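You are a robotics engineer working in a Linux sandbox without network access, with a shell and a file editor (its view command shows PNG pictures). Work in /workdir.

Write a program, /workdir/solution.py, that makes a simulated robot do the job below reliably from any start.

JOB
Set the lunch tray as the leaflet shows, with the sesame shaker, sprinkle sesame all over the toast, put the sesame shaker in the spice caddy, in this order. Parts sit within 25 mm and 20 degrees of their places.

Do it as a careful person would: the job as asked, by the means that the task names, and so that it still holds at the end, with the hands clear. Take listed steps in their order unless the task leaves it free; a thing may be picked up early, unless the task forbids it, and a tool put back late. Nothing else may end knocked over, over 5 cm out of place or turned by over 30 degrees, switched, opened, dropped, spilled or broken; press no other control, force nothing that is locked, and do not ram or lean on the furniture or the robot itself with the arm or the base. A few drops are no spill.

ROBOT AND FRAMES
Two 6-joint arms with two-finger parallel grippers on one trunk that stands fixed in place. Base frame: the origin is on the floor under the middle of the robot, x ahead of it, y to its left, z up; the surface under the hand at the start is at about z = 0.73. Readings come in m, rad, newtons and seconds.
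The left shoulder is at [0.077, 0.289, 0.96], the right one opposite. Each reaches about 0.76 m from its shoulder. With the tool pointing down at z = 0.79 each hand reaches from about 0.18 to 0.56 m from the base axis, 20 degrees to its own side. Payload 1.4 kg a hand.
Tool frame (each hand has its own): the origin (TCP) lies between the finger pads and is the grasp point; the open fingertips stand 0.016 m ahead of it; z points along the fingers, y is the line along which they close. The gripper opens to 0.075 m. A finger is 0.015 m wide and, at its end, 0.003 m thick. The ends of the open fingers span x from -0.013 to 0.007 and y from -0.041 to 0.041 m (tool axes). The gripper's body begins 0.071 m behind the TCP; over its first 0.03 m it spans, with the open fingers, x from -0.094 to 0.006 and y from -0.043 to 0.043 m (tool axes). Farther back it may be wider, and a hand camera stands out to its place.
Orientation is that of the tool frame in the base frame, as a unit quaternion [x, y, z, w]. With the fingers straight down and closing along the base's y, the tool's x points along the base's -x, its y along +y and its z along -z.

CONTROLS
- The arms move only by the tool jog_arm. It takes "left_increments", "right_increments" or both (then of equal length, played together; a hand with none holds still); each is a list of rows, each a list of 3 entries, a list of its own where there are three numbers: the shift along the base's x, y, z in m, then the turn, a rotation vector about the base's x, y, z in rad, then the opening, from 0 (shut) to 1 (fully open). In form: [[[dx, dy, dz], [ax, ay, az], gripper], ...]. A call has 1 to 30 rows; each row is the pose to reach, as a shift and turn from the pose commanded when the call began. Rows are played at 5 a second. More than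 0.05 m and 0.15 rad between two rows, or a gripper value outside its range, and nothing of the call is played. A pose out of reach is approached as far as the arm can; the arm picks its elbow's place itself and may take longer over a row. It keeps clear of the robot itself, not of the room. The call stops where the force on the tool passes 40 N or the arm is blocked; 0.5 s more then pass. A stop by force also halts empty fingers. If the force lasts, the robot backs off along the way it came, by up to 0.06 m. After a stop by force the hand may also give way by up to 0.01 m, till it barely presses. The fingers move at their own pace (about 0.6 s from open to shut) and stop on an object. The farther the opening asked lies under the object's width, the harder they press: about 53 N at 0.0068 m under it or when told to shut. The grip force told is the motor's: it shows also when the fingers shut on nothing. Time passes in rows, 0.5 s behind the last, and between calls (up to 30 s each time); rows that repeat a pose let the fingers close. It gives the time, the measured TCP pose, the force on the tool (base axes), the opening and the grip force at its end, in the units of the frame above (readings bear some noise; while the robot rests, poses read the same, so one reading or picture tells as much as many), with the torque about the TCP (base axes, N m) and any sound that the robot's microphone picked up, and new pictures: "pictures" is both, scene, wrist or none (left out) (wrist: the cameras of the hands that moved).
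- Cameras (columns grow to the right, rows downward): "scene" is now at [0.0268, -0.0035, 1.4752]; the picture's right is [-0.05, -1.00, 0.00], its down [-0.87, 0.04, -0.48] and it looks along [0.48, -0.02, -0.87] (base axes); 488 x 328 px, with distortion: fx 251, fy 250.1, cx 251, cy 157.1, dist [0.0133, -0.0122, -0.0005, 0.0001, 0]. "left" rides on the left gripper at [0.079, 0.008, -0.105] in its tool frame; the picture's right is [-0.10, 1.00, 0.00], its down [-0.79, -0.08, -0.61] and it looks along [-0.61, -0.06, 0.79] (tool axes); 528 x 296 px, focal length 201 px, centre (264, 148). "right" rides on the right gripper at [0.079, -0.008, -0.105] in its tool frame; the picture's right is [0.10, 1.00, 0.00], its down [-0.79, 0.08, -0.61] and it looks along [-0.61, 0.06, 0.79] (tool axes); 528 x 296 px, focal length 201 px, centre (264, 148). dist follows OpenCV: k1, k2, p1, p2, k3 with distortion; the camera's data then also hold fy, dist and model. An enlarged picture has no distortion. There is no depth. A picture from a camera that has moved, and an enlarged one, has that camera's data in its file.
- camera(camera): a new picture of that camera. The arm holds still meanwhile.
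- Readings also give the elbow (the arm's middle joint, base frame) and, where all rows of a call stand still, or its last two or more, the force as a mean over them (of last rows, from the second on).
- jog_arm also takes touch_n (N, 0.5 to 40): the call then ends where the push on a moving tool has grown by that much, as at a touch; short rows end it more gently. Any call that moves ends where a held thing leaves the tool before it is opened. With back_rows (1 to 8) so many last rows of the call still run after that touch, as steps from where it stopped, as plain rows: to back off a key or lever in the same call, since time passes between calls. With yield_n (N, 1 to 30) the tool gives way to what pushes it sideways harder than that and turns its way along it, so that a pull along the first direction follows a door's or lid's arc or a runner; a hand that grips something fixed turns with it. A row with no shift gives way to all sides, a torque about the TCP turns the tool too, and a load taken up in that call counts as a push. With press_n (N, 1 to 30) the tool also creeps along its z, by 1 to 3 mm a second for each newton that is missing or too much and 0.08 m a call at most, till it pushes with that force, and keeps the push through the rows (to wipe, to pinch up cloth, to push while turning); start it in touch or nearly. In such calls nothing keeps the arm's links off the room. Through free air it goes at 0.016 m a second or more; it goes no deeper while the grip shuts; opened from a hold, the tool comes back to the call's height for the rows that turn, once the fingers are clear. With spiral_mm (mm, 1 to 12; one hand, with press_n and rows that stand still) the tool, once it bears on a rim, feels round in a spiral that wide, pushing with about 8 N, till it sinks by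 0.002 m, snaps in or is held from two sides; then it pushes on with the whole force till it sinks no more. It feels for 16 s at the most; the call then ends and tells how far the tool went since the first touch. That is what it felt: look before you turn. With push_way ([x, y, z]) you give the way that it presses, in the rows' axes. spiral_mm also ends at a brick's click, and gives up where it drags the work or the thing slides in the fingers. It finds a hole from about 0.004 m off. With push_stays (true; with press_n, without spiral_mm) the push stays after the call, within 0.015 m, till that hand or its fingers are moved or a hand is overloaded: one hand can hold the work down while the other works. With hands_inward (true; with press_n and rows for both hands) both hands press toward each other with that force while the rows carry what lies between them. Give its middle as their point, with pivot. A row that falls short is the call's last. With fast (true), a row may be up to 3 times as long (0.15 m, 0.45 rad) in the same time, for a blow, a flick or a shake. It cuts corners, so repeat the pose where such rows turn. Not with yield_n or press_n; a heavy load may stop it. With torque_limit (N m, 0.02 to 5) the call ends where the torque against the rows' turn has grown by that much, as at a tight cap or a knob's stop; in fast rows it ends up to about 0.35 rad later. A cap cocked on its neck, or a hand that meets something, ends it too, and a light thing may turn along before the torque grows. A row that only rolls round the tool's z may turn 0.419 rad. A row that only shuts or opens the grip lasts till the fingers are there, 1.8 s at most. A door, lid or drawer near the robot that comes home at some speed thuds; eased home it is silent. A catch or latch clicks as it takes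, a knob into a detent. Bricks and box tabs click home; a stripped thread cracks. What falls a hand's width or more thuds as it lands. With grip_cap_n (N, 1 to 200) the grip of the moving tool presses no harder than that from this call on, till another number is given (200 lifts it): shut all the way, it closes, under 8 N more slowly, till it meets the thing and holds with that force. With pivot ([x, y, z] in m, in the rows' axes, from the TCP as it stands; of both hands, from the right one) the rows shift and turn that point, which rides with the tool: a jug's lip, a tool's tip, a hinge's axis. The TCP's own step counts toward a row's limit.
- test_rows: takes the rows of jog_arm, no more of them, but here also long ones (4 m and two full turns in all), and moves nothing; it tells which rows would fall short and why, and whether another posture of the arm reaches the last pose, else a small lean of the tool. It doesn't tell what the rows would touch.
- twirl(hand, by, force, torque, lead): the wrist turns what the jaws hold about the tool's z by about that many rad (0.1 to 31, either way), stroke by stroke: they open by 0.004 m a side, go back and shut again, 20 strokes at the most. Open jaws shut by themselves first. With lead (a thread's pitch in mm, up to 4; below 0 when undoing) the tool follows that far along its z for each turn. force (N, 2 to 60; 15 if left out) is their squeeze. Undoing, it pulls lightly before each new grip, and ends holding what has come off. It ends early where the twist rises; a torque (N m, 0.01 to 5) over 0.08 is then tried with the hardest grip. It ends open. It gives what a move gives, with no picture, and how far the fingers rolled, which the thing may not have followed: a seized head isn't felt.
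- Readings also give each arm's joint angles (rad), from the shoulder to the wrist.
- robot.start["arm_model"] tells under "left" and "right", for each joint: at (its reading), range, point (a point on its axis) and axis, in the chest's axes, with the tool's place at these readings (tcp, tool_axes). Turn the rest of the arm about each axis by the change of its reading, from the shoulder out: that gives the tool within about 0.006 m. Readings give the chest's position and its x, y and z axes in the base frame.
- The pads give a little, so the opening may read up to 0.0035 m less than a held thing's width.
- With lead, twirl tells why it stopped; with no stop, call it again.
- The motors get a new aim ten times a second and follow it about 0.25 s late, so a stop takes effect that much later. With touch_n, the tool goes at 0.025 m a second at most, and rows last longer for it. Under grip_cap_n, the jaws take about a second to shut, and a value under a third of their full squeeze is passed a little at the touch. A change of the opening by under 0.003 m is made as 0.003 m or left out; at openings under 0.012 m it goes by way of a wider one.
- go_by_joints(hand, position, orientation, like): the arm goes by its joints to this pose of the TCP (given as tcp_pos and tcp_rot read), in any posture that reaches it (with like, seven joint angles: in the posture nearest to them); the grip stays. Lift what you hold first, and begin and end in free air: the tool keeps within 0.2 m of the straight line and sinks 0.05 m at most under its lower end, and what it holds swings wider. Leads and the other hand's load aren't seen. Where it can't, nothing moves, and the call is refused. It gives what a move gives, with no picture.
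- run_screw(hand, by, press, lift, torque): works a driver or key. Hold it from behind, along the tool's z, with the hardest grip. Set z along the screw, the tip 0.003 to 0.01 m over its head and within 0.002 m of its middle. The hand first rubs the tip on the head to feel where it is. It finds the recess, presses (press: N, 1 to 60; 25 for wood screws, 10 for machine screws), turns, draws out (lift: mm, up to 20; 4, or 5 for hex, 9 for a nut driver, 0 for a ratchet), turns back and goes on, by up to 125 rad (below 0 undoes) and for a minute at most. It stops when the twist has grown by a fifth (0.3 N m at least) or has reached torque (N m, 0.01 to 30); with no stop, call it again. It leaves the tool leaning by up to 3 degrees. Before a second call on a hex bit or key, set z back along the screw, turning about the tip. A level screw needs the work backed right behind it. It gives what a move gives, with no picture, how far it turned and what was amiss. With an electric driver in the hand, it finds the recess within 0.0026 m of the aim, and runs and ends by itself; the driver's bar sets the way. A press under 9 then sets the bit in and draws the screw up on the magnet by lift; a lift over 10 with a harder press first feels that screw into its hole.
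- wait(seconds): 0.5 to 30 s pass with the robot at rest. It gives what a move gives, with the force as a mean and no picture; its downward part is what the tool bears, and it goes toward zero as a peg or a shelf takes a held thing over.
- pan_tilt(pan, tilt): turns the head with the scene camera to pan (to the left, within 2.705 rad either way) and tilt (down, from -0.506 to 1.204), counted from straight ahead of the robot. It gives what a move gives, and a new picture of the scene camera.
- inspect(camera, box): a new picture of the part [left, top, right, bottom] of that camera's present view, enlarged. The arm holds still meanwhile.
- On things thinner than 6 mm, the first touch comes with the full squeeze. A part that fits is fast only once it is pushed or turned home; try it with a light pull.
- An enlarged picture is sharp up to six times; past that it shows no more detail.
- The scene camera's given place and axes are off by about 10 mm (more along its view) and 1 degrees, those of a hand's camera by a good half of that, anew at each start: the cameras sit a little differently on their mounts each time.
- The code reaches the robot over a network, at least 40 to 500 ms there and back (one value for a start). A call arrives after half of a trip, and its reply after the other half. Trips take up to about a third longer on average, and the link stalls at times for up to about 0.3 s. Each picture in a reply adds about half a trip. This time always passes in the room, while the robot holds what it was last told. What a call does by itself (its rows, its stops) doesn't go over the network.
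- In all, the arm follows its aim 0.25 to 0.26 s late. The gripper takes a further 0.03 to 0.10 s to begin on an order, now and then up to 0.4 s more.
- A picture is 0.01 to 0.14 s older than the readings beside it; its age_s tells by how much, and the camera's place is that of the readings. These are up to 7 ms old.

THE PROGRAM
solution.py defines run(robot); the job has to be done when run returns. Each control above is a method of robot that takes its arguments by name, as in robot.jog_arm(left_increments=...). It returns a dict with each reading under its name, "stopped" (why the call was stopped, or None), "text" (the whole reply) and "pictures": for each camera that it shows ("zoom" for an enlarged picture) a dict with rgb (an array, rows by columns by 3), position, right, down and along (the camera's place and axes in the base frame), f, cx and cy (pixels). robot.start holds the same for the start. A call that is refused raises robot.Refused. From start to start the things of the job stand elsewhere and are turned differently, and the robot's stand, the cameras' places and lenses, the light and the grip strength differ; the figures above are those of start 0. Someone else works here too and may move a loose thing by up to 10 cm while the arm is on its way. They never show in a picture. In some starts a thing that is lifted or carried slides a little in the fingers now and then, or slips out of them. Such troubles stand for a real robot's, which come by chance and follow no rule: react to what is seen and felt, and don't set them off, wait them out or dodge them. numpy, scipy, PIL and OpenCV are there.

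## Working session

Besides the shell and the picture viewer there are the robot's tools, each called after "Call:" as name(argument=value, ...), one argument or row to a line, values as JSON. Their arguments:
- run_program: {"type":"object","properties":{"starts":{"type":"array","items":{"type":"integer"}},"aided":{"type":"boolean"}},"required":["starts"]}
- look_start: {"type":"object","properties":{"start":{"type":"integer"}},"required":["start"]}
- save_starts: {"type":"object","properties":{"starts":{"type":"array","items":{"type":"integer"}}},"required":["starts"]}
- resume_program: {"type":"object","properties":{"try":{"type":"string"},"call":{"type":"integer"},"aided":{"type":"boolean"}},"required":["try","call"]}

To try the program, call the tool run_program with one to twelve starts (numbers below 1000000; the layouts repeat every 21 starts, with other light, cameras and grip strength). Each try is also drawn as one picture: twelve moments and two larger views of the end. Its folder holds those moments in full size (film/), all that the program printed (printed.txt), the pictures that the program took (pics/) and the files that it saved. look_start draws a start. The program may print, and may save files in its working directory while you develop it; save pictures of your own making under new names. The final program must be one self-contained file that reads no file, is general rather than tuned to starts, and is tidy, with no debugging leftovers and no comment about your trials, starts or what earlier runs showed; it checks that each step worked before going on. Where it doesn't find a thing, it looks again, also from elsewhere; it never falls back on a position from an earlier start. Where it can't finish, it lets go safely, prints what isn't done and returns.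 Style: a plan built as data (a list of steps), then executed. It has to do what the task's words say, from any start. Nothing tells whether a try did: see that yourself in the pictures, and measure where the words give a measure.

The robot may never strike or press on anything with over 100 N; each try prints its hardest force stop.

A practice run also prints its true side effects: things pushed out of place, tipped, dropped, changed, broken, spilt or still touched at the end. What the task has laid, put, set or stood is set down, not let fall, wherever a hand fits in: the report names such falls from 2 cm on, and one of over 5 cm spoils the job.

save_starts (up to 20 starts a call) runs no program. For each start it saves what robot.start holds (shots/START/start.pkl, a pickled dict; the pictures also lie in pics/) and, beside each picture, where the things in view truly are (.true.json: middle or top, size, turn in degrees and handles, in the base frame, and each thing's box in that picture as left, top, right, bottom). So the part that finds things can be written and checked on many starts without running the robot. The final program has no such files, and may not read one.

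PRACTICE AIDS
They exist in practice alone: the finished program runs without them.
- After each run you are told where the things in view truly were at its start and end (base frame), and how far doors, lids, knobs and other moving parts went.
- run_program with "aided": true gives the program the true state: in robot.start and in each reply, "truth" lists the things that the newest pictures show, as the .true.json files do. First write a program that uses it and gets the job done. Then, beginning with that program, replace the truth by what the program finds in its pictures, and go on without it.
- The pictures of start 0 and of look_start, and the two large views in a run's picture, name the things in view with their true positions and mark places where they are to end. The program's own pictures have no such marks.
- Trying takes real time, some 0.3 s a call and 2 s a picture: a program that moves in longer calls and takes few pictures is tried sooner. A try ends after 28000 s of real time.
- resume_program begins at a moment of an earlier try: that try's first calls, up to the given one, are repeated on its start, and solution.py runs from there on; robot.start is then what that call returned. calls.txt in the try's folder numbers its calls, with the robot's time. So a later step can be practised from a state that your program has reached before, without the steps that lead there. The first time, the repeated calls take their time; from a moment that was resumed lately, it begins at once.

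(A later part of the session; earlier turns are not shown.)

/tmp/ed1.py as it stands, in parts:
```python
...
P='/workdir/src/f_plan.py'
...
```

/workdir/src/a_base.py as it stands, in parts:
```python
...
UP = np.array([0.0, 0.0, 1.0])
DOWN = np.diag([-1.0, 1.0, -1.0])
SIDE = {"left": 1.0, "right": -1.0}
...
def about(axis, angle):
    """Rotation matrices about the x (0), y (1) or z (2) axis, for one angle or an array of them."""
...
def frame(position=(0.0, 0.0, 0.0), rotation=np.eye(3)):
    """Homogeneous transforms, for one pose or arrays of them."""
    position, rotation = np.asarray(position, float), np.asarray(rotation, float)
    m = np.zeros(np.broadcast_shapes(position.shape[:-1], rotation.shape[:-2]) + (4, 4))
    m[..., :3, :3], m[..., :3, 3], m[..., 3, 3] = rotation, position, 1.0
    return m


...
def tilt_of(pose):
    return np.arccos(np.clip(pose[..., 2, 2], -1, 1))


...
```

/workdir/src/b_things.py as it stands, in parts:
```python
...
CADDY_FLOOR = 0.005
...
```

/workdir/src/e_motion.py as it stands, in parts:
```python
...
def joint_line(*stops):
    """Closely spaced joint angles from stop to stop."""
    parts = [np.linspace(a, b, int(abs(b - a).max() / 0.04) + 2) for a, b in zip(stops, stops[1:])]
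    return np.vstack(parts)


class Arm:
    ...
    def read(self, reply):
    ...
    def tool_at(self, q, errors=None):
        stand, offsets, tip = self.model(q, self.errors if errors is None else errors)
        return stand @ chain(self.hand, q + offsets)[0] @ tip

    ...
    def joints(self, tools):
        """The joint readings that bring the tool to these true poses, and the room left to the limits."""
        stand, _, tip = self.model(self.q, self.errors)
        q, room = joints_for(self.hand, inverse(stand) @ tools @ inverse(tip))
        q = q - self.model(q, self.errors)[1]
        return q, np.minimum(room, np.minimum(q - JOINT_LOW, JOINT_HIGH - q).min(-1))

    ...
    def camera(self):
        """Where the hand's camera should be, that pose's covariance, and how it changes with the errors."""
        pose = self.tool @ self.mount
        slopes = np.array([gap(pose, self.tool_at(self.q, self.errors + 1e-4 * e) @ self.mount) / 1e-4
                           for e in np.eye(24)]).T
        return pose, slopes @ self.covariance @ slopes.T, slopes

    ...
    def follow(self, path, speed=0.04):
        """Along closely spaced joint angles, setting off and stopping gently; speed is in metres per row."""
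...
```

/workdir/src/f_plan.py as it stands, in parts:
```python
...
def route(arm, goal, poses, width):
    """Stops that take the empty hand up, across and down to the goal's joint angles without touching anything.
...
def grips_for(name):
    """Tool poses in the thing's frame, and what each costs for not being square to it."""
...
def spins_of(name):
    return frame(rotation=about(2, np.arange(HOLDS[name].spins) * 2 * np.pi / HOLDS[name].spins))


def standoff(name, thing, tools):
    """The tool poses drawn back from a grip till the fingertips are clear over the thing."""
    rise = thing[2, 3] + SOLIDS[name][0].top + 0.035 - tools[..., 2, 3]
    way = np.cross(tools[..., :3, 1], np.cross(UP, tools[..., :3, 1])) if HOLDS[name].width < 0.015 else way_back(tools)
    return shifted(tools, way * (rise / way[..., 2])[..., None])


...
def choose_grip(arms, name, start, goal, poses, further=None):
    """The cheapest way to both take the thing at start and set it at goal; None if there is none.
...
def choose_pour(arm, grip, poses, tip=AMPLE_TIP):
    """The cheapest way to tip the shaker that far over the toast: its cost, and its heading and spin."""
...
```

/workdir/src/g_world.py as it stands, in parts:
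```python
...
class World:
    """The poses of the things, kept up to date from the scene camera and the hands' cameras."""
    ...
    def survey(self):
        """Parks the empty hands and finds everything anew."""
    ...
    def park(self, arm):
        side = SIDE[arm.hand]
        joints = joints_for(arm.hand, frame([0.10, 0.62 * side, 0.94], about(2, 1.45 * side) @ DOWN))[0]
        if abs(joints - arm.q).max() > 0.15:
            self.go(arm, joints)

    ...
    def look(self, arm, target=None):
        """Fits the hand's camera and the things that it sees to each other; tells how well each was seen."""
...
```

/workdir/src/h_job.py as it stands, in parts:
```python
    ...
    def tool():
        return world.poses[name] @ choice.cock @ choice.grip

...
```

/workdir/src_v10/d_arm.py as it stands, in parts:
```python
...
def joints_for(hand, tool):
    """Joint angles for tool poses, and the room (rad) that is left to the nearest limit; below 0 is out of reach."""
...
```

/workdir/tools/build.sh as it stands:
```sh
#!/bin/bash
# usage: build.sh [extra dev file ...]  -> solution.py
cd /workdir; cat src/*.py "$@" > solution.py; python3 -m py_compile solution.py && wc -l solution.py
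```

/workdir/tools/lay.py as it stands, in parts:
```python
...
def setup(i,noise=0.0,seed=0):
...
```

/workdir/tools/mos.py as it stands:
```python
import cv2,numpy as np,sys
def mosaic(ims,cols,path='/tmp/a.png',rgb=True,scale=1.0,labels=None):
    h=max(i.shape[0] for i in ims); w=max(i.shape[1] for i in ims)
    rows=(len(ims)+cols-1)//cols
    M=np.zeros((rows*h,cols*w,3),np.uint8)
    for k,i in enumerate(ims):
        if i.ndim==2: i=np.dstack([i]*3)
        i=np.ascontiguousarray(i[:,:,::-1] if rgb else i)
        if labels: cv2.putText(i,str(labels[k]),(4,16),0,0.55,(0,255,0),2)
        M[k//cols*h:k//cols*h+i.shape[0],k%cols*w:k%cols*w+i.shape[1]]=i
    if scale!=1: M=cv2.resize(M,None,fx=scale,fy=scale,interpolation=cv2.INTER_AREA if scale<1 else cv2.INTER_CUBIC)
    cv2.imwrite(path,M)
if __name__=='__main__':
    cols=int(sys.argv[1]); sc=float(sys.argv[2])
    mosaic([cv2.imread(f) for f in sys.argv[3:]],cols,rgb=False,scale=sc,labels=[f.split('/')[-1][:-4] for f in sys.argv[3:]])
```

Call:
run_program(
  starts=[149,152,156,158,159,160,161,162,163,164,165,166],
  aided=true,
)

```text
start 149: the program ran to its end; ended at 950 s after 421 calls; force stops 0; side effects: none; picture: runs/062_start149/film.png
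truly, at the start (base frame, m): lunch tray middle [0.376, -0.103, 0.738], turned -92.0 degrees; toast plate middle [0.321, 0.273, 0.74], turned -89.0 degrees; goulash bowl middle [0.268, -0.385, 0.758], turned -12.0 degrees; sprout salad dish middle [0.404, -0.39, 0.747], turned -92.0 degrees; small milk pack middle [0.407, -0.497, 0.766], turned -64.0 degrees; mandarin middle [0.375, -0.59, 0.75], turned -21.0 degrees; grape jelly cup middle [0.59, -0.416, 0.747], turned 43.0 degrees; school spoon middle [0.503, -0.443, 0.746], turned -100.0 degrees; drinking straw middle [0.579, -0.337, 0.797], turned -78.0 degrees; sesame shaker middle [0.527, 0.174, 0.773], turned 4.0 degrees; honey toast middle [0.321, 0.273, 0.743]; caddy top [0.538, 0.283, 0.735], turned -99.0 degrees; spoon rest middle [0.504, -0.435, 0.736], turned -100.0 degrees; straw holder middle [0.579, -0.337, 0.747], turned -78.0 degrees; spice caddy middle [0.538, 0.283, 0.741], turned -99.0 degrees
truly, at the end (base frame, m): lunch tray middle [0.376, -0.103, 0.738], turned -92.0 degrees; toast plate middle [0.348, -0.03, 0.744], turned -91.0 degrees; goulash bowl middle [0.349, -0.207, 0.762], turned -13.0 degrees; sprout salad dish middle [0.456, -0.128, 0.751], turned -20.0 degrees; small milk pack middle [0.459, -0.241, 0.77], turned -92.0 degrees; mandarin middle [0.475, 0.023, 0.754], turned -22.0 degrees; grape jelly cup middle [0.479, -0.043, 0.751], turned 40.0 degrees; school spoon middle [0.268, -0.187, 0.738], turned -91.0 degrees; sesame shaker middle [0.542, 0.291, 0.778], turned 116.0 degrees; honey toast middle [0.349, -0.031, 0.747]; caddy top [0.538, 0.283, 0.735], turned -99.0 degrees; sesame toast finger middle [0.27, 0.985, 0.752], turned -90.0 degrees

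start 152: the program ran to its end; ended at 1003 s after 490 calls; force stops 0; side effects: none; picture: runs/062_start152/film.png
truly, at the start (base frame, m): lunch tray middle [0.289, 0.044, 0.738], turned -89.0 degrees; toast plate middle [0.257, 0.406, 0.74], turned -82.0 degrees; goulash bowl middle [0.229, -0.494, 0.758], turned 50.0 degrees; sprout salad dish middle [0.348, -0.239, 0.747], turned -93.0 degrees; small milk pack middle [0.34, -0.366, 0.766], turned -95.0 degrees; mandarin middle [0.237, -0.237, 0.75], turned 108.0 degrees; grape jelly cup middle [0.607, -0.288, 0.747], turned -149.0 degrees; school spoon middle [0.47, -0.318, 0.746], turned -97.0 degrees; drinking straw middle [0.5, -0.074, 0.797], turned -80.0 degrees; sesame shaker middle [0.518, 0.268, 0.773], turned -99.0 degrees; honey toast middle [0.257, 0.405, 0.743]; caddy top [0.448, 0.423, 0.735], turned -123.0 degrees; straw holder middle [0.499, -0.074, 0.747], turned -80.0 degrees; school lunch leaflet middle [0.674, 0.002, 0.863], turned -90.0 degrees; spoon rest middle [0.471, -0.311, 0.736], turned -97.0 degrees; spice caddy middle [0.448, 0.423, 0.741], turned -123.0 degrees
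truly, at the end (base frame, m): lunch tray middle [0.318, 0.043, 0.738], turned -90.0 degrees; toast plate middle [0.288, 0.115, 0.744], turned -82.0 degrees; goulash bowl middle [0.302, -0.062, 0.762], turned 44.0 degrees; sprout salad dish middle [0.4, 0.018, 0.751], turned -90.0 degrees; small milk pack middle [0.406, -0.093, 0.77], turned -91.0 degrees; mandarin middle [0.417, 0.181, 0.754], turned 64.0 degrees; grape jelly cup middle [0.419, 0.103, 0.751], turned -119.0 degrees; school spoon middle [0.21, -0.043, 0.738], turned -90.0 degrees; sesame shaker middle [0.448, 0.425, 0.778], turned 8.0 degrees; honey toast middle [0.289, 0.115, 0.747]; caddy top [0.448, 0.423, 0.735], turned -123.0 degrees
Trouble: a move was refused: row 1 steps farther than a row can; nothing moved

start 156: the program ran to its end; ended at 1227 s after 569 calls; force stops 0; side effects: none; picture: runs/062_start156/film.png
truly, at the start (base frame, m): lunch tray middle [0.355, -0.094, 0.738], turned -91.0 degrees; toast plate middle [0.301, 0.212, 0.74], turned -87.0 degrees; goulash bowl middle [0.268, -0.389, 0.758], turned -90.0 degrees; sprout salad dish middle [0.402, -0.372, 0.747], turned -11.0 degrees; small milk pack middle [0.464, -0.634, 0.766], turned -149.0 degrees; mandarin middle [0.318, -0.506, 0.75], turned -51.0 degrees; grape jelly cup middle [0.358, -0.597, 0.747], turned -10.0 degrees; school spoon middle [0.52, -0.406, 0.746], turned -70.0 degrees; drinking straw middle [0.569, -0.215, 0.797], turned -85.0 degrees; sesame shaker middle [0.54, 0.015, 0.773], turned 71.0 degrees; honey toast middle [0.302, 0.211, 0.743]; caddy top [0.487, 0.194, 0.735], turned -71.0 degrees; spice caddy middle [0.487, 0.194, 0.741], turned -71.0 degrees; spoon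 rest middle [0.517, -0.398, 0.736], turned -70.0 degrees; straw holder middle [0.569, -0.215, 0.747], turned -85.0 degrees; school lunch leaflet middle [0.704, -0.014, 0.863], turned -89.0 degrees
truly, at the end (base frame, m): lunch tray middle [0.355, -0.094, 0.738], turned -91.0 degrees; toast plate middle [0.326, -0.022, 0.744], turned -90.0 degrees; goulash bowl middle [0.328, -0.2, 0.762], turned -89.0 degrees; sprout salad dish middle [0.44, -0.12, 0.751], turned -17.0 degrees; small milk pack middle [0.443, -0.231, 0.77], turned -91.0 degrees; mandarin middle [0.456, 0.033, 0.754], turned -54.0 degrees; grape jelly cup middle [0.457, -0.033, 0.751], turned -12.0 degrees; school spoon middle [0.248, -0.182, 0.738], turned -90.0 degrees; sesame shaker middle [0.487, 0.201, 0.778], turned 146.0 degrees; honey toast middle [0.327, -0.022, 0.747]; caddy top [0.487, 0.194, 0.735], turned -71.0 degrees
Trouble: the shaker isn't where it was

start 158: the program ran to its end; ended at 1027 s after 534 calls; force stops 0; side effects: none; picture: runs/062_start158/film.png
truly, at the start (base frame, m): lunch tray middle [0.414, 0.049, 0.738], turned 178.0 degrees; toast plate middle [0.345, 0.337, 0.74], turned -91.0 degrees; goulash bowl middle [0.31, -0.241, 0.758], turned -109.0 degrees; sprout salad dish middle [0.462, -0.186, 0.747], turned -165.0 degrees; small milk pack middle [0.736, -0.316, 0.766], turned 174.0 degrees; mandarin middle [0.436, -0.348, 0.75], turned -52.0 degrees; grape jelly cup middle [0.357, -0.489, 0.747], turned -91.0 degrees; school spoon middle [0.588, -0.308, 0.746], turned -97.0 degrees; drinking straw middle [0.567, -0.172, 0.797], turned -89.0 degrees; sesame shaker middle [0.502, 0.29, 0.773], turned 179.0 degrees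; honey toast middle [0.345, 0.336, 0.743]; caddy top [0.604, 0.408, 0.735], turned 151.0 degrees
truly, at the end (base frame, m): lunch tray middle [0.414, 0.049, 0.738], turned 178.0 degrees; toast plate middle [0.489, 0.074, 0.744], turned -63.0 degrees; goulash bowl middle [0.308, 0.079, 0.762], turned -113.0 degrees; sprout salad dish middle [0.384, -0.03, 0.751], turned -165.0 degrees; small milk pack middle [0.278, -0.036, 0.77], turned -91.0 degrees; mandarin middle [0.545, -0.049, 0.754], turned -55.0 degrees; grape jelly cup middle [0.469, -0.051, 0.751], turned -92.0 degrees; school spoon middle [0.328, 0.158, 0.738], turned 178.0 degrees; sesame shaker middle [0.61, 0.406, 0.778], turned 45.0 degrees; honey toast middle [0.489, 0.074, 0.747]; caddy top [0.604, 0.408, 0.735], turned 151.0 degrees

start 159: the program ran to its end; ended at 1028 s after 598 calls; force stops 0; side effects: none; picture: runs/062_start159/film.png
truly, at the start (base frame, m): lunch tray middle [0.479, -0.001, 0.738], turned -90.0 degrees; toast plate middle [0.348, 0.342, 0.74], turned -91.0 degrees; goulash bowl middle [0.33, -0.298, 0.758], turned -20.0 degrees; sprout salad dish middle [0.465, -0.265, 0.747], turned -90.0 degrees; small milk pack middle [0.644, -0.451, 0.766], turned 156.0 degrees; mandarin middle [0.32, -0.48, 0.75], turned -118.0 degrees; grape jelly cup middle [0.656, -0.324, 0.747], turned 87.0 degrees; school spoon middle [0.559, -0.422, 0.746], turned -94.0 degrees; drinking straw middle [0.61, -0.248, 0.797], turned -101.0 degrees; sesame shaker middle [0.49, 0.245, 0.773], turned -156.0 degrees; honey toast middle [0.348, 0.342, 0.743]; caddy top [0.533, 0.376, 0.735], turned -9.0 degrees; spoon rest middle [0.56, -0.414, 0.736], turned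 -94.0 degrees
truly, at the end (base frame, m): lunch tray middle [0.479, -0.001, 0.738], turned -90.0 degrees; toast plate middle [0.448, 0.068, 0.744], turned -67.0 degrees; goulash bowl middle [0.459, -0.106, 0.762], turned -23.0 degrees; sprout salad dish middle [0.562, -0.026, 0.751], turned -90.0 degrees; small milk pack middle [0.564, -0.135, 0.77], turned -180.0 degrees; mandarin middle [0.577, 0.132, 0.754], turned -13.0 degrees; grape jelly cup middle [0.578, 0.063, 0.751], turned 87.0 degrees; school spoon middle [0.374, -0.088, 0.738], turned -90.0 degrees; sesame shaker middle [0.533, 0.376, 0.778], turned -27.0 degrees; honey toast middle [0.448, 0.067, 0.747]; caddy top [0.533, 0.376, 0.735], turned -9.0 degrees
Slip: the straw slipped out of the fingers

start 160: the program ran to its end; ended at 923 s after 442 calls; force stops 0; side effects: none; picture: runs/062_start160/film.png
truly, at the start (base frame, m): lunch tray middle [0.414, -0.006, 0.738], turned -83.0 degrees; toast plate middle [0.292, 0.313, 0.74], turned -90.0 degrees; goulash bowl middle [0.281, -0.298, 0.758], turned -85.0 degrees; sprout salad dish middle [0.415, -0.265, 0.747], turned -90.0 degrees; small milk pack middle [0.311, -0.498, 0.766], turned 139.0 degrees; mandarin middle [0.213, -0.501, 0.75], turned -58.0 degrees; grape jelly cup middle [0.675, -0.297, 0.747], turned 125.0 degrees; school spoon middle [0.439, -0.431, 0.746], turned -83.0 degrees; drinking straw middle [0.534, -0.264, 0.797], turned -61.0 degrees; sesame shaker middle [0.573, 0.237, 0.773], turned -110.0 degrees; honey toast middle [0.292, 0.313, 0.743]; caddy top [0.528, 0.344, 0.735], turned -94.0 degrees; straw holder middle [0.534, -0.264, 0.747], turned -61.0 degrees; spice caddy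 middle [0.528, 0.344, 0.741], turned -94.0 degrees; spoon rest middle [0.438, -0.423, 0.736], turned -83.0 degrees; school lunch leaflet middle [0.732, 0.047, 0.863], turned -95.0 degrees
truly, at the end (base frame, m): lunch tray middle [0.414, -0.006, 0.738], turned -83.0 degrees; toast plate middle [0.373, 0.058, 0.744], turned -113.0 degrees; goulash bowl middle [0.403, -0.114, 0.762], turned -80.0 degrees; sprout salad dish middle [0.501, -0.019, 0.751], turned -82.0 degrees; small milk pack middle [0.522, -0.127, 0.77], turned 97.0 degrees; mandarin middle [0.492, 0.14, 0.754], turned -50.0 degrees; grape jelly cup middle [0.504, 0.07, 0.751], turned 131.0 degrees; school spoon middle [0.319, -0.107, 0.738], turned -83.0 degrees; sesame shaker middle [0.532, 0.345, 0.778], turned -58.0 degrees; honey toast middle [0.373, 0.058, 0.747]; caddy top [0.528, 0.344, 0.735], turned -94.0 degrees

start 161: the program ran to its end; ended at 969 s after 491 calls; force stops 2, the hardest at 40 N; side effects: none; picture: runs/062_start161/film.png
truly, at the start (base frame, m): lunch tray middle [0.428, -0.021, 0.738], turned -3.0 degrees; toast plate middle [0.359, 0.262, 0.74], turned -90.0 degrees; goulash bowl middle [0.336, -0.262, 0.758], turned 83.0 degrees; sprout salad dish middle [0.473, -0.235, 0.747], turned 84.0 degrees; small milk pack middle [0.45, -0.401, 0.766], turned -104.0 degrees; mandarin middle [0.321, -0.41, 0.75], turned -110.0 degrees; grape jelly cup middle [0.684, -0.318, 0.747], turned -81.0 degrees; school spoon middle [0.52, -0.459, 0.746], turned -91.0 degrees; drinking straw middle [0.44, -0.324, 0.797], turned -105.0 degrees; sesame shaker middle [0.618, 0.26, 0.773], turned 6.0 degrees; honey toast middle [0.36, 0.261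, 0.743]; caddy top [0.533, 0.26, 0.735], turned -89.0 degrees; straw holder middle [0.44, -0.324, 0.747], turned -105.0 degrees; spoon rest middle [0.521, -0.451, 0.736], turned -91.0 degrees; spice caddy middle [0.533, 0.26, 0.741], turned -89.0 degrees
truly, at the end (base frame, m): lunch tray middle [0.428, -0.021, 0.738], turned -3.0 degrees; toast plate middle [0.503, 0.006, 0.744], turned -92.0 degrees; goulash bowl middle [0.323, 0.009, 0.762], turned 82.0 degrees; sprout salad dish middle [0.398, -0.101, 0.751], turned 95.0 degrees; small milk pack middle [0.289, -0.103, 0.77], turned -93.0 degrees; mandarin middle [0.555, -0.12, 0.754], turned -112.0 degrees; grape jelly cup middle [0.482, -0.12, 0.751], turned -69.0 degrees; school spoon middle [0.341, 0.092, 0.738], turned 178.0 degrees; drinking straw middle [0.289, -0.103, 0.799], turned -109.0 degrees; sesame shaker middle [0.533, 0.261, 0.778], turned 6.0 degrees; honey toast middle [0.503, 0.005, 0.747]; caddy top [0.533, 0.26, 0.735], turned -89.0 degrees
Trouble: the shaker isn't where it was
Trouble: the left arm was stopped: stopped in row 2 (left hand): the force on the tool passed its limit at 40 N (the readings are from after the stop); the commanded pose is now the measured one
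Trouble: the shaker isn't found
Trouble: the left arm was stopped: stopped in row 3 (left hand): the force on the tool passed its limit at 40 N (the readings are from after the stop); the commanded pose is now the measured one
Trouble: the shaker isn't found

start 162: the program ran to its end; ended at 885 s after 461 calls; force stops 0; side effects: none; picture: runs/062_start162/film.png
truly, at the start (base frame, m): lunch tray middle [0.422, -0.061, 0.738], turned -87.0 degrees; toast plate middle [0.368, 0.256, 0.74], turned -99.0 degrees; goulash bowl middle [0.335, -0.362, 0.758], turned -92.0 degrees; sprout salad dish middle [0.463, -0.319, 0.747], turned -89.0 degrees; small milk pack middle [0.681, -0.381, 0.766], turned 124.0 degrees; mandarin middle [0.365, -0.495, 0.75], turned -142.0 degrees; grape jelly cup middle [0.465, -0.538, 0.747], turned 110.0 degrees; school spoon middle [0.582, -0.471, 0.746], turned -78.0 degrees; drinking straw middle [0.554, -0.3, 0.797], turned -114.0 degrees; sesame shaker middle [0.521, 0.208, 0.773], turned 37.0 degrees; honey toast middle [0.368, 0.255, 0.743]; caddy top [0.578, 0.346, 0.735], turned -104.0 degrees; spoon rest middle [0.58, -0.463, 0.736], turned -78.0 degrees; straw holder middle [0.554, -0.3, 0.747], turned -114.0 degrees
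truly, at the end (base frame, m): lunch tray middle [0.422, -0.061, 0.738], turned -87.0 degrees; toast plate middle [0.385, 0.009, 0.744], turned -99.0 degrees; goulash bowl middle [0.402, -0.167, 0.762], turned -90.0 degrees; sprout salad dish middle [0.507, -0.081, 0.751], turned -84.0 degrees; small milk pack middle [0.517, -0.193, 0.77], turned -177.0 degrees; mandarin middle [0.51, 0.078, 0.754], turned -139.0 degrees; grape jelly cup middle [0.515, 0.004, 0.751], turned 114.0 degrees; school spoon middle [0.321, -0.156, 0.738], turned -86.0 degrees; sesame shaker middle [0.57, 0.339, 0.778], turned 62.0 degrees; honey toast middle [0.383, 0.007, 0.747]; caddy top [0.571, 0.342, 0.735], turned -109.0 degrees

start 163: the program ran to its end; ended at 1018 s after 499 calls; force stops 0; side effects: none; picture: runs/062_start163/film.png
truly, at the start (base frame, m): lunch tray middle [0.467, -0.063, 0.738], turned -91.0 degrees; toast plate middle [0.365, 0.304, 0.74], turned -93.0 degrees; goulash bowl middle [0.33, -0.325, 0.758], turned -90.0 degrees; sprout salad dish middle [0.457, -0.323, 0.747], turned -87.0 degrees; small milk pack middle [0.464, -0.48, 0.766], turned -117.0 degrees; mandarin middle [0.334, -0.458, 0.75], turned -141.0 degrees; grape jelly cup middle [0.288, -0.57, 0.747], turned -128.0 degrees; school spoon middle [0.578, -0.461, 0.746], turned -76.0 degrees; drinking straw middle [0.552, -0.312, 0.797], turned -96.0 degrees; sesame shaker middle [0.661, 0.181, 0.773], turned 127.0 degrees; honey toast middle [0.365, 0.303, 0.743]; caddy top [0.611, 0.338, 0.735], turned -94.0 degrees; spoon rest middle [0.576, -0.454, 0.736], turned -76.0 degrees; straw holder middle [0.552, -0.312, 0.747], turned -96.0 degrees
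truly, at the end (base frame, m): lunch tray middle [0.467, -0.063, 0.738], turned -91.0 degrees; toast plate middle [0.44, 0.005, 0.744], turned -72.0 degrees; goulash bowl middle [0.437, -0.17, 0.762], turned -90.0 degrees; sprout salad dish middle [0.547, -0.092, 0.751], turned -85.0 degrees; small milk pack middle [0.551, -0.199, 0.77], turned -91.0 degrees; mandarin middle [0.565, 0.064, 0.754], turned -128.0 degrees; grape jelly cup middle [0.57, -0.002, 0.751], turned -129.0 degrees; school spoon middle [0.36, -0.147, 0.738], turned -91.0 degrees; drinking straw middle [0.551, -0.198, 0.799], turned -76.0 degrees; sesame shaker middle [0.617, 0.342, 0.778], turned -162.0 degrees; honey toast middle [0.439, 0.004, 0.747]; caddy top [0.611, 0.338, 0.735], turned -94.0 degrees
Slip: the milk slipped out of the fingers

start 164: the program ran to its end; ended at 816 s after 442 calls; force stops 0; side effects: none; picture: runs/062_start164/film.png
truly, at the start (base frame, m): lunch tray middle [0.437, -0.002, 0.738], turned -93.0 degrees; toast plate middle [0.42, 0.296, 0.74], turned -90.0 degrees; goulash bowl middle [0.386, -0.301, 0.758], turned -177.0 degrees; sprout salad dish middle [0.509, -0.263, 0.747], turned -94.0 degrees; small milk pack middle [0.41, -0.562, 0.766], turned 18.0 degrees; mandarin middle [0.356, -0.448, 0.75], turned -136.0 degrees; grape jelly cup middle [0.5, -0.512, 0.747], turned -5.0 degrees; school spoon middle [0.666, -0.389, 0.746], turned -91.0 degrees; drinking straw middle [0.626, -0.183, 0.797], turned -95.0 degrees; sesame shaker middle [0.629, 0.167, 0.773], turned -13.0 degrees; honey toast middle [0.421, 0.295, 0.743]; caddy top [0.625, 0.33, 0.735], turned 105.0 degrees
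truly, at the end (base frame, m): lunch tray middle [0.437, -0.002, 0.738], turned -93.0 degrees; toast plate middle [0.41, 0.069, 0.744], turned -112.0 degrees; goulash bowl middle [0.409, -0.106, 0.762], turned 177.0 degrees; sprout salad dish middle [0.52, -0.029, 0.751], turned -102.0 degrees; small milk pack middle [0.519, -0.139, 0.77], turned -3.0 degrees; mandarin middle [0.543, 0.127, 0.754], turned -139.0 degrees; grape jelly cup middle [0.542, 0.059, 0.751], turned -8.0 degrees; school spoon middle [0.326, -0.085, 0.738], turned -94.0 degrees; drinking straw middle [0.52, -0.14, 0.799], turned -107.0 degrees; sesame shaker middle [0.626, 0.332, 0.778], turned -5.0 degrees; honey toast middle [0.41, 0.068, 0.747]; caddy top [0.625, 0.33, 0.735], turned 105.0 degrees

start 165: the program ran to its end; ended at 991 s after 502 calls; force stops 0; side effects: none; picture: runs/062_start165/film.png
truly, at the start (base frame, m): lunch tray middle [0.44, 0.08, 0.738], turned -91.0 degrees; toast plate middle [0.299, 0.442, 0.74], turned -91.0 degrees; goulash bowl middle [0.361, -0.423, 0.758], turned -49.0 degrees; sprout salad dish middle [0.326, -0.218, 0.747], turned -127.0 degrees; small milk pack middle [0.663, -0.188, 0.766], turned -84.0 degrees; mandarin middle [0.213, -0.4, 0.75], turned 76.0 degrees; grape jelly cup middle [0.21, -0.307, 0.747], turned 51.0 degrees; school spoon middle [0.537, -0.327, 0.746], turned -93.0 degrees; drinking straw middle [0.569, -0.172, 0.797], turned -102.0 degrees; sesame shaker middle [0.476, 0.335, 0.773], turned -176.0 degrees; honey toast middle [0.3, 0.441, 0.743]; caddy top [0.472, 0.452, 0.735], turned 169.0 degrees; straw holder middle [0.569, -0.172, 0.747], turned -102.0 degrees; spoon rest middle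 [0.538, -0.319, 0.736], turned -93.0 degrees; spice caddy middle [0.472, 0.452, 0.741], turned 169.0 degrees
truly, at the end (base frame, m): lunch tray middle [0.44, 0.08, 0.738], turned -91.0 degrees; toast plate middle [0.41, 0.15, 0.744], turned -101.0 degrees; goulash bowl middle [0.411, -0.024, 0.762], turned -50.0 degrees; sprout salad dish middle [0.523, 0.055, 0.751], turned -129.0 degrees; small milk pack middle [0.528, -0.053, 0.77], turned 1.0 degrees; mandarin middle [0.537, 0.212, 0.754], turned 105.0 degrees; grape jelly cup middle [0.543, 0.139, 0.751], turned 34.0 degrees; school spoon middle [0.334, -0.006, 0.738], turned -90.0 degrees; sesame shaker middle [0.474, 0.461, 0.778], turned -81.0 degrees; honey toast middle [0.411, 0.151, 0.747]; caddy top [0.472, 0.452, 0.735], turned 169.0 degrees; spice caddy middle [0.472, 0.452, 0.741], turned 169.0 degrees
Trouble: the salad isn't where it was

start 166: the program ran to its end; ended at 846 s after 432 calls; force stops 0; side effects: none; picture: runs/062_start166/film.png
truly, at the start (base frame, m): lunch tray middle [0.343, -0.016, 0.738], turned -93.0 degrees; toast plate middle [0.299, 0.335, 0.74], turned -81.0 degrees; goulash bowl middle [0.28, -0.275, 0.758], turned -90.0 degrees; sprout salad dish middle [0.607, -0.369, 0.747], turned 162.0 degrees; small milk pack middle [0.366, -0.507, 0.766], turned -171.0 degrees; mandarin middle [0.256, -0.38, 0.75], turned 6.0 degrees; grape jelly cup middle [0.418, -0.333, 0.747], turned 154.0 degrees; school spoon middle [0.51, -0.411, 0.746], turned -86.0 degrees; drinking straw middle [0.435, -0.255, 0.797], turned -116.0 degrees; sesame shaker middle [0.447, 0.301, 0.773], turned 177.0 degrees; honey toast middle [0.3, 0.335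, 0.743]; caddy top [0.587, 0.368, 0.735], turned -98.0 degrees; spoon rest middle [0.51, -0.403, 0.736], turned -86.0 degrees; straw holder middle [0.435, -0.255, 0.747], turned -116.0 degrees; school lunch leaflet middle [0.693, -0.053, 0.863], turned -81.0 degrees; spice caddy middle [0.587, 0.368, 0.741], turned -98.0 degrees
truly, at the end (base frame, m): lunch tray middle [0.343, -0.016, 0.738], turned -93.0 degrees; toast plate middle [0.317, 0.059, 0.744], turned -103.0 degrees; goulash bowl middle [0.309, -0.116, 0.762], turned -97.0 degrees; sprout salad dish middle [0.422, -0.047, 0.751], turned 161.0 degrees; small milk pack middle [0.426, -0.154, 0.77], turned 176.0 degrees; mandarin middle [0.448, 0.114, 0.754], turned 124.0 degrees; grape jelly cup middle [0.446, 0.041, 0.751], turned 150.0 degrees; school spoon middle [0.23, -0.097, 0.738], turned -93.0 degrees; sesame shaker middle [0.588, 0.369, 0.778], turned -69.0 degrees; honey toast middle [0.316, 0.059, 0.747]; caddy top [0.587, 0.368, 0.735], turned -98.0 degrees
```

```bash
cd /workdir; cp -r src src_v11; grep -n -B3 -A6 -E '!|TROUBLE' runs/062_start152/log.txt | cut -c1-240 | head -40; echo; grep -n -A45 -m1 'TAKE shaker' runs/062_start161/log.txt | cut -c1-250
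```

```text
29-[77]   reach err [-2.   3.7  0.6 11.1  3.2 -6. ] F [ 0.8 -0.5 -2. ]
30-[78] look r None d [ 0  0  0  0 -2 -2] mil 0.96/56 jel 0.45/22 spo 1.00/13 bow 1.00/35 | bowl pos [ 248.4 -495.7  741.2] tilt 0.7 TRUE [0.232, -0.498, 0.77] z0 0.74 tilt 1 yaw 48.0
31-[82] look r None d [ 0  0  0 -1  1  1] mil 0.94/65 jel 0.58/33 spo 1.00/12 bow 0.97/36 | bowl pos [ 245.  -490.1  742. ] tilt 0.2 TRUE [0.229, -0.493, 0.77] z0 0.741 tilt 1 yaw 48.0
32:[84]   ! jog_arm None right hand out of reach, approached as far as the arm can: row 13 (row 13: the arm would meet the robot's body; short by 0.004 m and 0.0 rad)
33:[85]   ! jog_arm None right hand out of reach, approached as far as the arm can: row 1 (row 1: the arm would meet the robot's body; short by 0.025 m and 0.017 rad)
34:[85] TROUBLE a move was refused: row 1 steps farther than a row can; nothing moved
35-[87]   travel heights [42. 12.] cost 0.23
36-[93] scan missing  tra0.84 lea0.99 pla0.91 toa0.63 mil0.97 jel0.94 man1.00 sal0.99 spo1.00 str0.87 sha0.74 cad0.70
37:[95]   ! jog_arm None right hand out of reach, approached as far as the arm can: row 16 (row 16: the arm would meet the robot's body; short by 0.004 m and 0.0 rad)
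38:[96]   ! jog_arm None right hand out of reach, approached as far as the arm can: row 1 (row 1: the arm would meet the robot's body; short by 0.018 m and 0.017 rad)
39:[98]   ! jog_arm None right hand out of reach, approached as far as the arm can: row 1 (row 1: the arm would meet the robot's body; short by 0.013 m and 0.0 rad)
40-[99]   travel heights [76.7 28. ] cost 0.55
41-[100] look r tray d [ 1  0  0  0 -2  1] tra 0.90/30 pla 1.00/37 mil 1.00/17 man 1.00/33 sal 1.00/9 str 0.76/37 bow 0.97/36 | bowl pos [291.1 -60.4 763.6] tilt 0.6 TRUE [0.28, -0.064, 0.793] z0 0.763 tilt 1 yaw 50.0
42-[103] look r tray d [ 0  0  0 -1  0  0] tra 0.70/30 pla 1.00/39 mil 0.92/13 man 1.00/31 str 0.74/38 bow 0.86/35 | bowl pos [282.  -57.4 761. ] tilt 2.1 TRUE [0.267, -0.062, 0.793] z0 0.763 tilt 1 yaw 49.0
43-[105] look r tray d [0 0 0 0 0 2] tra 0.76/25 pla 1.00/42 mil 0.92/12 man 0.97/31 str 0.74/38 bow 0.91/35 | bowl pos [279.2 -56.3 763.5] tilt 0.7 TRUE [0.261, -0.062, 0.796] z0 0.766 tilt 2 yaw 50.0
44-[108]   let go bowl [ 232.8 -102.1  794.9] F [-1.9 -0.7 -1.1]
45-[109]   fingers 0.015 width 0.0153 grip 0.1 F [-1.3 -1.3  0.2]

134:[386] TAKE shaker left tilt 47 at [-0.2  0.8 54.1] cock [0.0, 0.0, 0.0] cost 5.7 cpu 44
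135-[388] TROUBLE the shaker isn't where it was
136-[388] look l shaker d [0 0 0 0 0 0] sha 0.00/20 cad 0.13/30 | shaker pos [626.8 268.9 730. ] tilt 0.0 TRUE [0.618, 0.26, 0.773] z0 0.73 tilt 0 yaw 6.0
137-[389]   ! jog_arm stopped in row 2 (left hand): the force on the tool passed its limit at 40 N (the readings are from after the stop); the commanded pose is now the measured one stops so far: 1, the hardest at 40 N | stopped in row 2 (left hand):
138-[389] TROUBLE the left arm was stopped: stopped in row 2 (left hand): the force on the tool passed its limit at 40 N (the readings are from after the stop); the commanded pose is now the measured one
139-[389] TROUBLE the shaker isn't found
140-[390]   ! jog_arm stopped in row 3 (left hand): the force on the tool passed its limit at 40 N (the readings are from after the stop); the commanded pose is now the measured one stops so far: 2, the hardest at 40 N | stopped in row 3 (left hand):
141-[390] TROUBLE the left arm was stopped: stopped in row 3 (left hand): the force on the tool passed its limit at 40 N (the readings are from after the stop); the commanded pose is now the measured one
142-[390] TROUBLE the shaker isn't found
143-[391]   ! jog_arm None stops so far: 2, the hardest at 40 N
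144-[397] sticks_out True
145-[397] scan missing  tra0.87 lea1.00 pla0.84 toa0.72 bow0.77 mil0.87 jel0.93 man0.96 sal0.95 spo0.99 sha0.70 cad0.79
146-[397] TAKE shaker left tilt 47 at [-0.2  0.8 54.1] cock [0.0, 0.0, 0.0] cost 5.7 cpu 47
147-[398]   ! jog_arm None stops so far: 2, the hardest at 40 N
148-[399] look l shaker d [  6 -11  -5 -21  53   6] tra 0.98/44 spo 0.91/22 sha 0.05/20 cad 0.20/51 | shaker pos [626.8 268.9 730. ] tilt 0.0 TRUE [0.618, 0.26, 0.773] z0 0.73 tilt 0 yaw 6.0
149-[400]   ! jog_arm None stops so far: 2, the hardest at 40 N
150-[401]   ! jog_arm None stops so far: 2, the hardest at 40 N
151-[402] look l shaker d [ -2   1   2   0 -16  -9] tra 0.98/49 pla 1.00/14 spo 1.00/28 sha 1.00/18 cad 0.52/50 | shaker pos [627.8 266.2 730. ] tilt 0.0 TRUE [0.618, 0.26, 0.773] z0 0.73 tilt 0 yaw 6.0
152-[403]   ! jog_arm None stops so far: 2, the hardest at 40 N
153-[404]   ! jog_arm None stops so far: 2, the hardest at 40 N
154-[405]   ! jog_arm None stops so far: 2, the hardest at 40 N
155-[406]   ! jog_arm None stops so far: 2, the hardest at 40 N
156-[406]   reach err [  0.7   0.   -3.5   1.8 -10.2  -0.7] F [-3.2  0.2 -0.2]
157-[407]   ! jog_arm None stops so far: 2, the hardest at 40 N
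158-[407]   fingers 0.000 width 0.0406 grip 54.2 F [-4.8 -0.6  0.8]
159-[408]   ! jog_arm None stops so far: 2, the hardest at 40 N
160-[409]   ! jog_arm None stops so far: 2, the hardest at 40 N
161-[410] look l None d [ 0  1  0  1 -2 -2] tra 0.93/46 pla 1.00/7 spo 1.00/5 cad 0.85/26 sha 1.00/27 | shaker pos [628.8 264.9 742.5] tilt 0.4 TRUE [0.618, 0.26, 0.785] z0 0.742 tilt 0 yaw 6.0
162-[411]   ! jog_arm None stops so far: 2, the hardest at 40 N
163-[412]   ! jog_arm None stops so far: 2, the hardest at 40 N
164-[412]   travel heights [44.1 12. ] cost 0.35
165-[413] seeds [0 0 0 0 0 0 0 0 0] n 67 on 10 
166-[414] look l None d [0 0 0 0 0 0] sha 1.00/27 | shaker pos [301.2 440.2 745.2] tilt 0.6 TRUE [0.299, 0.439, 0.788] z0 0.744 tilt 1 yaw 21.0
167-[415]   ! jog_arm None stops so far: 2, the hardest at 40 N
168-[416]   ! jog_arm None stops so far: 2, the hardest at 40 N
169-[416]   travel heights [15.2 53.9] cost 0.35
170-[417] look l plate d [ 3  2  1 -7 -4  9] tra 0.68/31 pla 1.00/36 bow 0.56/48 jel 0.77/44 man 1.00/31 sal 0.38/26 spo 0.87/39 sha 0.85/27 | shaker pos [420.5 105.5 785.8] tilt 0.4 TRUE [0.413, 0.101, 0.828] z0 0.785 tilt 1 yaw -37.0
171-[418]   ! jog_arm None stops so far: 2, the hardest at 40 N
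172-[419]   ! jog_arm None stops so far: 2, the hardest at 40 N
173-[420]   ! jog_arm None stops so far: 2, the hardest at 40 N
174-[421]   ! jog_arm None stops so far: 2, the hardest at 40 N
175-[422]   ! jog_arm None stops so far: 2, the hardest at 40 N
176-[423]   ! jog_arm None stops so far: 2, the hardest at 40 N
177-[424]   ! jog_arm None stops so far: 2, the hardest at 40 N
178-[425]   ! jog_arm None stops so far: 2, the hardest at 40 N
179-[426]   ! jog_arm None stops so far: 2, the hardest at 40 N
```

```bash
cd /workdir; sed -n 384,392p runs/062_start161/calls.txt; ls runs/062_start161/ | grep -E 'v38|v39|film'; ls runs/062_start161/film; python3 tools/mos.py 2 1.0 runs/062_start161/v388.jpg runs/062_start161/v399.jpg runs/062_start161/v402.jpg; cp /tmp/a.png /tmp/b.png; python3 tools/mos.py 1 0.8 runs/062_start161/v386.jpg
```

```text
384 729.9 s inspect
385 730.3 s inspect
386 730.7 s inspect
387 739.9 s jog_arm
388 740.2 s camera
389 741.4 s jog_arm
390 742.6 s jog_arm
391 748.7 s jog_arm
392 749.0 s inspect
film
film.png
v386.jpg
v388.jpg
v397.jpg
v399.jpg
00_0s.png
01_52s.png
02_81s.png
03_122s.png
04_181s.png
05_227s.png
06_325s.png
07_409s.png
08_561s.png
09_779s.png
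10_865s.png
11_969s.png
```

View /tmp/b.png

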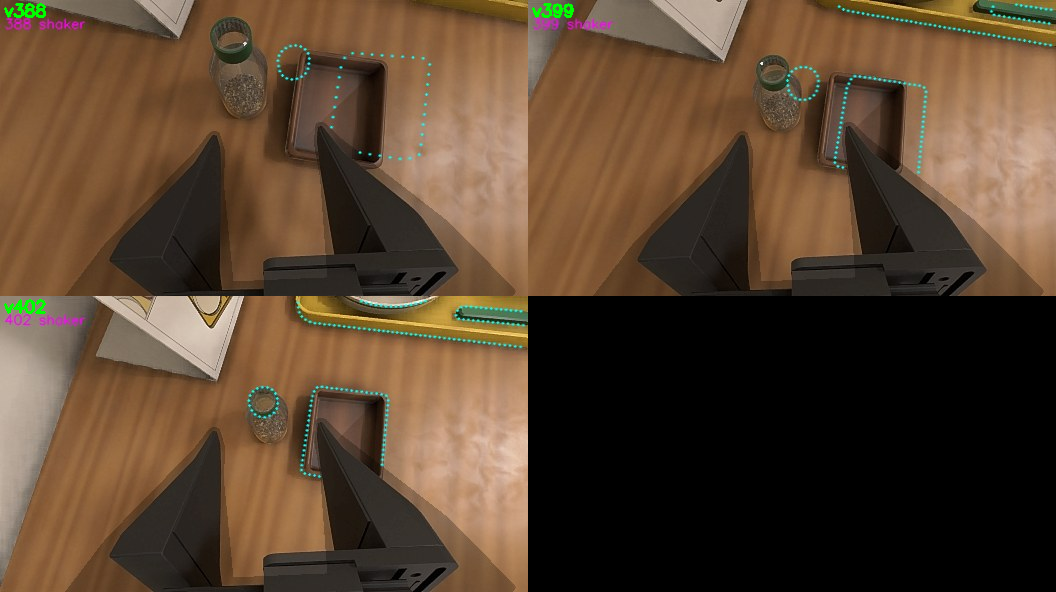

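View /tmp/a.png

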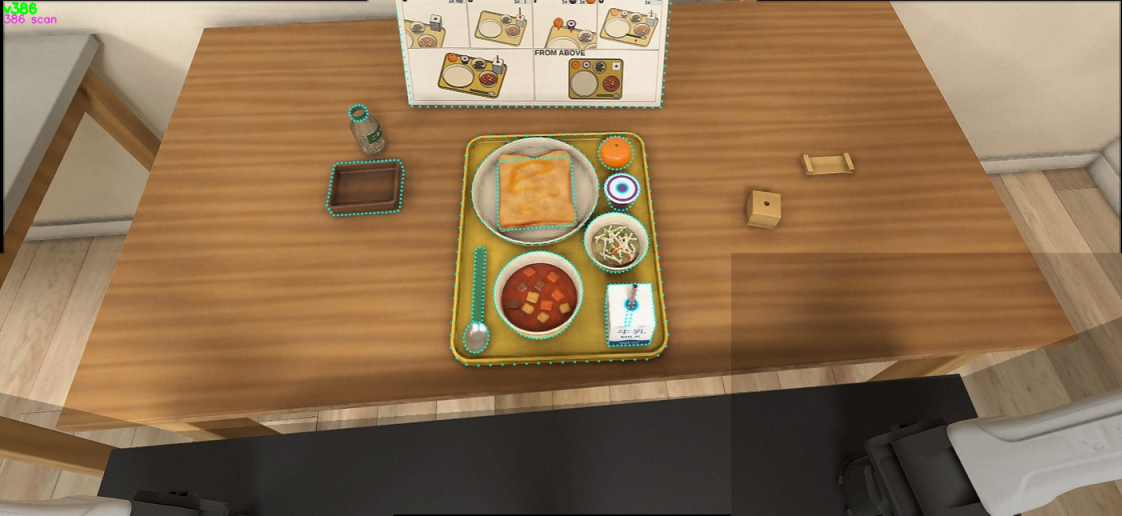

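```bash
cd /workdir; cat > /tmp/t6.py <<'E'
exec(open('/workdir/tools/lay.py').read())
P0,arms=setup(14,0.0,0); d=pickle.load(open('runs/062_start161/s386.pkl','rb')); P=d['poses']; arm=arms[0]
for a in arms: a.q=joints_for(a.hand, frame([0.10, 0.62 * SIDE[a.hand], 0.94], about(2, 1.45 * SIDE[a.hand]) @ DOWN))[0]
c=choose_grip(arms,'shaker',P['shaker'],P['caddy']@frame(CADDY_FLOOR*UP),P,lambda arm,grip: choose_pour(arm,grip,P)[0])
over=standoff('shaker',P['shaker'],P['shaker']@c.grip); print(c.cost,arm.joints(P['shaker']@c.grip),arm.joints(over))
for s in route(arm,arm.joints(over)[0],P,0.066): print(s.round(2),arm.tool_at(s)[:3,3])
E
python3 /tmp/t6.py; grep -l "force on the tool" runs/0[456]*/log.txt; ls runs/062_start161/pics | tail -5; python3 - <<'E'
import json,glob
for f in sorted(glob.glob('/workdir/runs/062_start161/pics/*_left.json'))[-3:]: print(f,open(f).read()[:300])
E
```

```text
6.0356165268718325 (array([ 0.321,  1.259,  0.974,  0.692,  2.385, -1.863]), np.float64(0.19592085757513367)) (array([ 0.401,  1.122,  0.964,  0.921,  2.399, -1.75 ]), np.float64(0.3091054055600433))
[-1.45  0.37  1.54  1.23  1.57  0.  ] [0.1   0.621 0.94 ]
[-1.45  0.37  1.54  1.23  1.57  0.  ] [0.1   0.621 0.94 ]
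[-1.45  0.37  1.54  1.23  1.57  0.  ] [0.1   0.621 0.94 ]
[ 0.46  1.07  0.86  1.14  2.4  -1.66] [0.591 0.206 0.9  ]
[ 0.46  1.07  0.86  1.14  2.4  -1.66] [0.591 0.206 0.9  ]
[ 0.4   1.12  0.96  0.92  2.4  -1.75] [0.606 0.232 0.851]
runs/049_start11/log.txt
runs/053_start1/log.txt
runs/062_start161/log.txt
540_zoom.png
541_zoom.json
541_zoom.png
542_zoom.json
542_zoom.png
/workdir/runs/062_start161/pics/523_left.json {"position": [0.4956, 0.2897, 0.9805], "right": [-0.9664, -0.1707, -0.1923], "down": [-0.1365, 0.9745, -0.1785], "along": [0.2178, -0.1463, -0.965], "f": 201.1, "cx": 264.0, "cy": 148.0, "age_s": 0.032}
/workdir/runs/062_start161/pics/527_left.json {"position": [0.4929, 0.2875, 0.9809], "right": [-0.9625, -0.1634, -0.2167], "down": [-0.125, 0.9755, -0.181], "along": [0.241, -0.1471, -0.9593], "f": 201.1, "cx": 264.0, "cy": 148.0, "age_s": 0.047}
/workdir/runs/062_start161/pics/530_left.json {"position": [0.4929, 0.2892, 0.9466], "right": [-0.9652, -0.1634, -0.2044], "down": [-0.1269, 0.9754, -0.1806], "along": [0.2288, -0.1484, -0.9621], "f": 201.1, "cx": 264.0, "cy": 148.0, "age_s": 0.052}
```

```bash
cd /workdir; cat >> /tmp/t6.py <<'E'
grips,_=grips_for('shaker'); T=(P['shaker']@spins_of('shaker')[:,None]@grips).reshape(-1,4,4)
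ok=(abs(180-np.degrees(tilt_of(T))-47)<1)&(T[:,1,2]<-0.55)&((T@arm.mount)[:,0,0]<-0.85)
for t in T[ok]:
    q,r=arm.joints(t); qo,ro=arm.joints(standoff('shaker',P['shaker'],t))
    print(t[:3,2],q.round(2),round(r,2),round(ro,2),'raised',route(arm,qo,P,0.066)[-2].round(2) if ro>0 else None)
E
python3 /tmp/t6.py | tail -6; grep -B6 -m1 "force on the tool" runs/049_start11/log.txt | cut -c1-200;  grep -B6 -m1 "force on the tool" runs/053_start1/log.txt | cut -c1-200
```

```text
[ 0.189 -0.706 -0.682] [-0.22  1.61  0.24  1.24  0.74  1.64] -0.05 -0.14 raised None
[ 0.366 -0.633 -0.682] [-0.2   1.16  1.2   0.45  0.79  2.02] 0.04 0.14 raised [-0.34  0.9   1.19  0.86  0.75  1.83]
[-0.189 -0.706 -0.682] [-0.19  1.61  0.24  1.73  0.84  0.95] -1.5 -1.83 raised None
[ 0.    -0.731 -0.682] [-0.21  1.61  0.24  1.52  0.76  1.27] -0.78 -1.0 raised None
[ 0.189 -0.706 -0.682] [-0.22  1.61  0.24  1.24  0.74  1.64] -0.05 -0.14 raised None
[ 0.366 -0.633 -0.682] [-0.2   1.16  1.2   0.45  0.79  2.02] 0.04 0.14 raised [-0.34  0.9   1.19  0.86  0.75  1.83]
[256] IN THE WAY None
[256] TROUBLE no grip for the straw
[262] scan missing  tra0.93 lea1.00 pla0.87 toa0.72 bow0.77 mil0.89 jel0.91 man0.95 sal0.93 spo1.00 str0.88 sha0.64 cad0.79
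[262] TAKE mandarin right tilt 33 at [-3.1 -1.8 24.6] cock [0.0, 0.0, 0.0] cost 0.7 cpu 243
[265] look r mandarin d [  0  -5  -3   1   9 -13] tra 0.07/27 pla 0.84/31 bow 0.42/26 mil 0.12/32 man 1.00/30 sal 0.45/33 spo 0.64/39 str 0.40/25 sha 0.25/16 cad 0.62/16 | mandarin pos [ 436.  -350.3 
[267] look r mandarin d [ 1 -1  0  2 -3 -2] tra 0.05/21 pla 0.53/32 bow 0.14/7 mil 0.00/10 man 0.96/46 sal 0.43/44 spo 0.58/31 str 0.64/33 sha 0.06/16 cad 0.89/9 | mandarin pos [ 435.6 -351.4  730.2] 
[270]   ! jog_arm stopped in row 4 (right hand): the force on the tool passed its limit at 44 N (the readings are from after the stop); the commanded pose is now the measured one stops so far: 1, the 
[633] look l None d [ 0  0  0 -1 -1  2] tra 0.94/16 cad 1.00/36 sha 1.00/25 | shaker pos [304.8 435.5 745.7] tilt 0.4 TRUE [0.292, 0.448, 0.787] z0 0.744 tilt 0 yaw 158.0
[635]   travel heights [15.7 15.7] cost 0.10
[636] seeds [51 76 22  5 17 49 64 24 18] n 563 on 433 
[637] look l None d [ 0  0  0 -2 -1  1] tra 1.00/11 cad 1.00/34 sha 1.00/26 | shaker pos [299.3 439.6 747.1] tilt 0.0 TRUE [0.287, 0.451, 0.788] z0 0.745 tilt 0 yaw 157.0
[639]   travel heights [17.1 12. ] cost 0.15
[640] look l plate d [ 0  1 -1  3  1  2] tra 0.95/37 man 0.95/22 cad 0.95/56 pla 1.00/40 sha 0.96/26 | shaker pos [325.  272.9 739.2] tilt 0.6 TRUE [0.313, 0.285, 0.781] z0 0.738 tilt 0 yaw 122.0
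[642]   ! jog_arm stopped in row 3 (left hand): the force on the tool passed its limit at 49 N (the readings are from after the stop); the commanded pose is now the measured one stops so far: 1, the h
```

```bash
cd /workdir; cat > dev/t_osc.py <<'E'

import pickle
def run(robot):
    np.set_printoptions(precision=3,suppress=True,linewidth=200)
    w=World(robot); w.survey(); arm=w.arms[0]
    for q in ([-0.34,0.9,1.19,0.86,0.75,1.83],[-0.36,1.0,0.9,1.05,0.75,1.75],[-0.36,1.15,0.6,1.2,0.75,1.7]):
        q=np.array(q); arm.opening=0.066
        try:
            arm.follow(joint_line(arm.q,q)); print('goal',q,'at',arm.q,arm.tool[:3,3])
            for k in range(4):
                r=robot.camera(camera='left') if k==0 else robot.wait(seconds=0.5)
                print('  %.1f'%r['clock'],np.delete(r['left_joint angles'],2),r['left_force'])
            print(w.look(arm)); w.park(arm)
        except Trouble as e: print(e)
E
tools/build.sh dev/t_osc.py; sed -n 630,646p runs/053_start1/log.txt >/dev/null; grep -A4 -m1 "force on the tool" runs/053_start1/log.txt | cut -c1-250
```

```text
2234 solution.py
[642]   ! jog_arm stopped in row 3 (left hand): the force on the tool passed its limit at 49 N (the readings are from after the stop); the commanded pose is now the measured one stops so far: 1, the hardest at 49 N | stopped in row 3 (left hand): the
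[642] TROUBLE the left arm was stopped: stopped in row 3 (left hand): the force on the tool passed its limit at 49 N (the readings are from after the stop); the commanded pose is now the measured one
[643]   ! jog_arm None stops so far: 1, the hardest at 49 N
[644]   ! jog_arm None stops so far: 1, the hardest at 49 N
[645]   ! jog_arm None stops so far: 1, the hardest at 49 N
```

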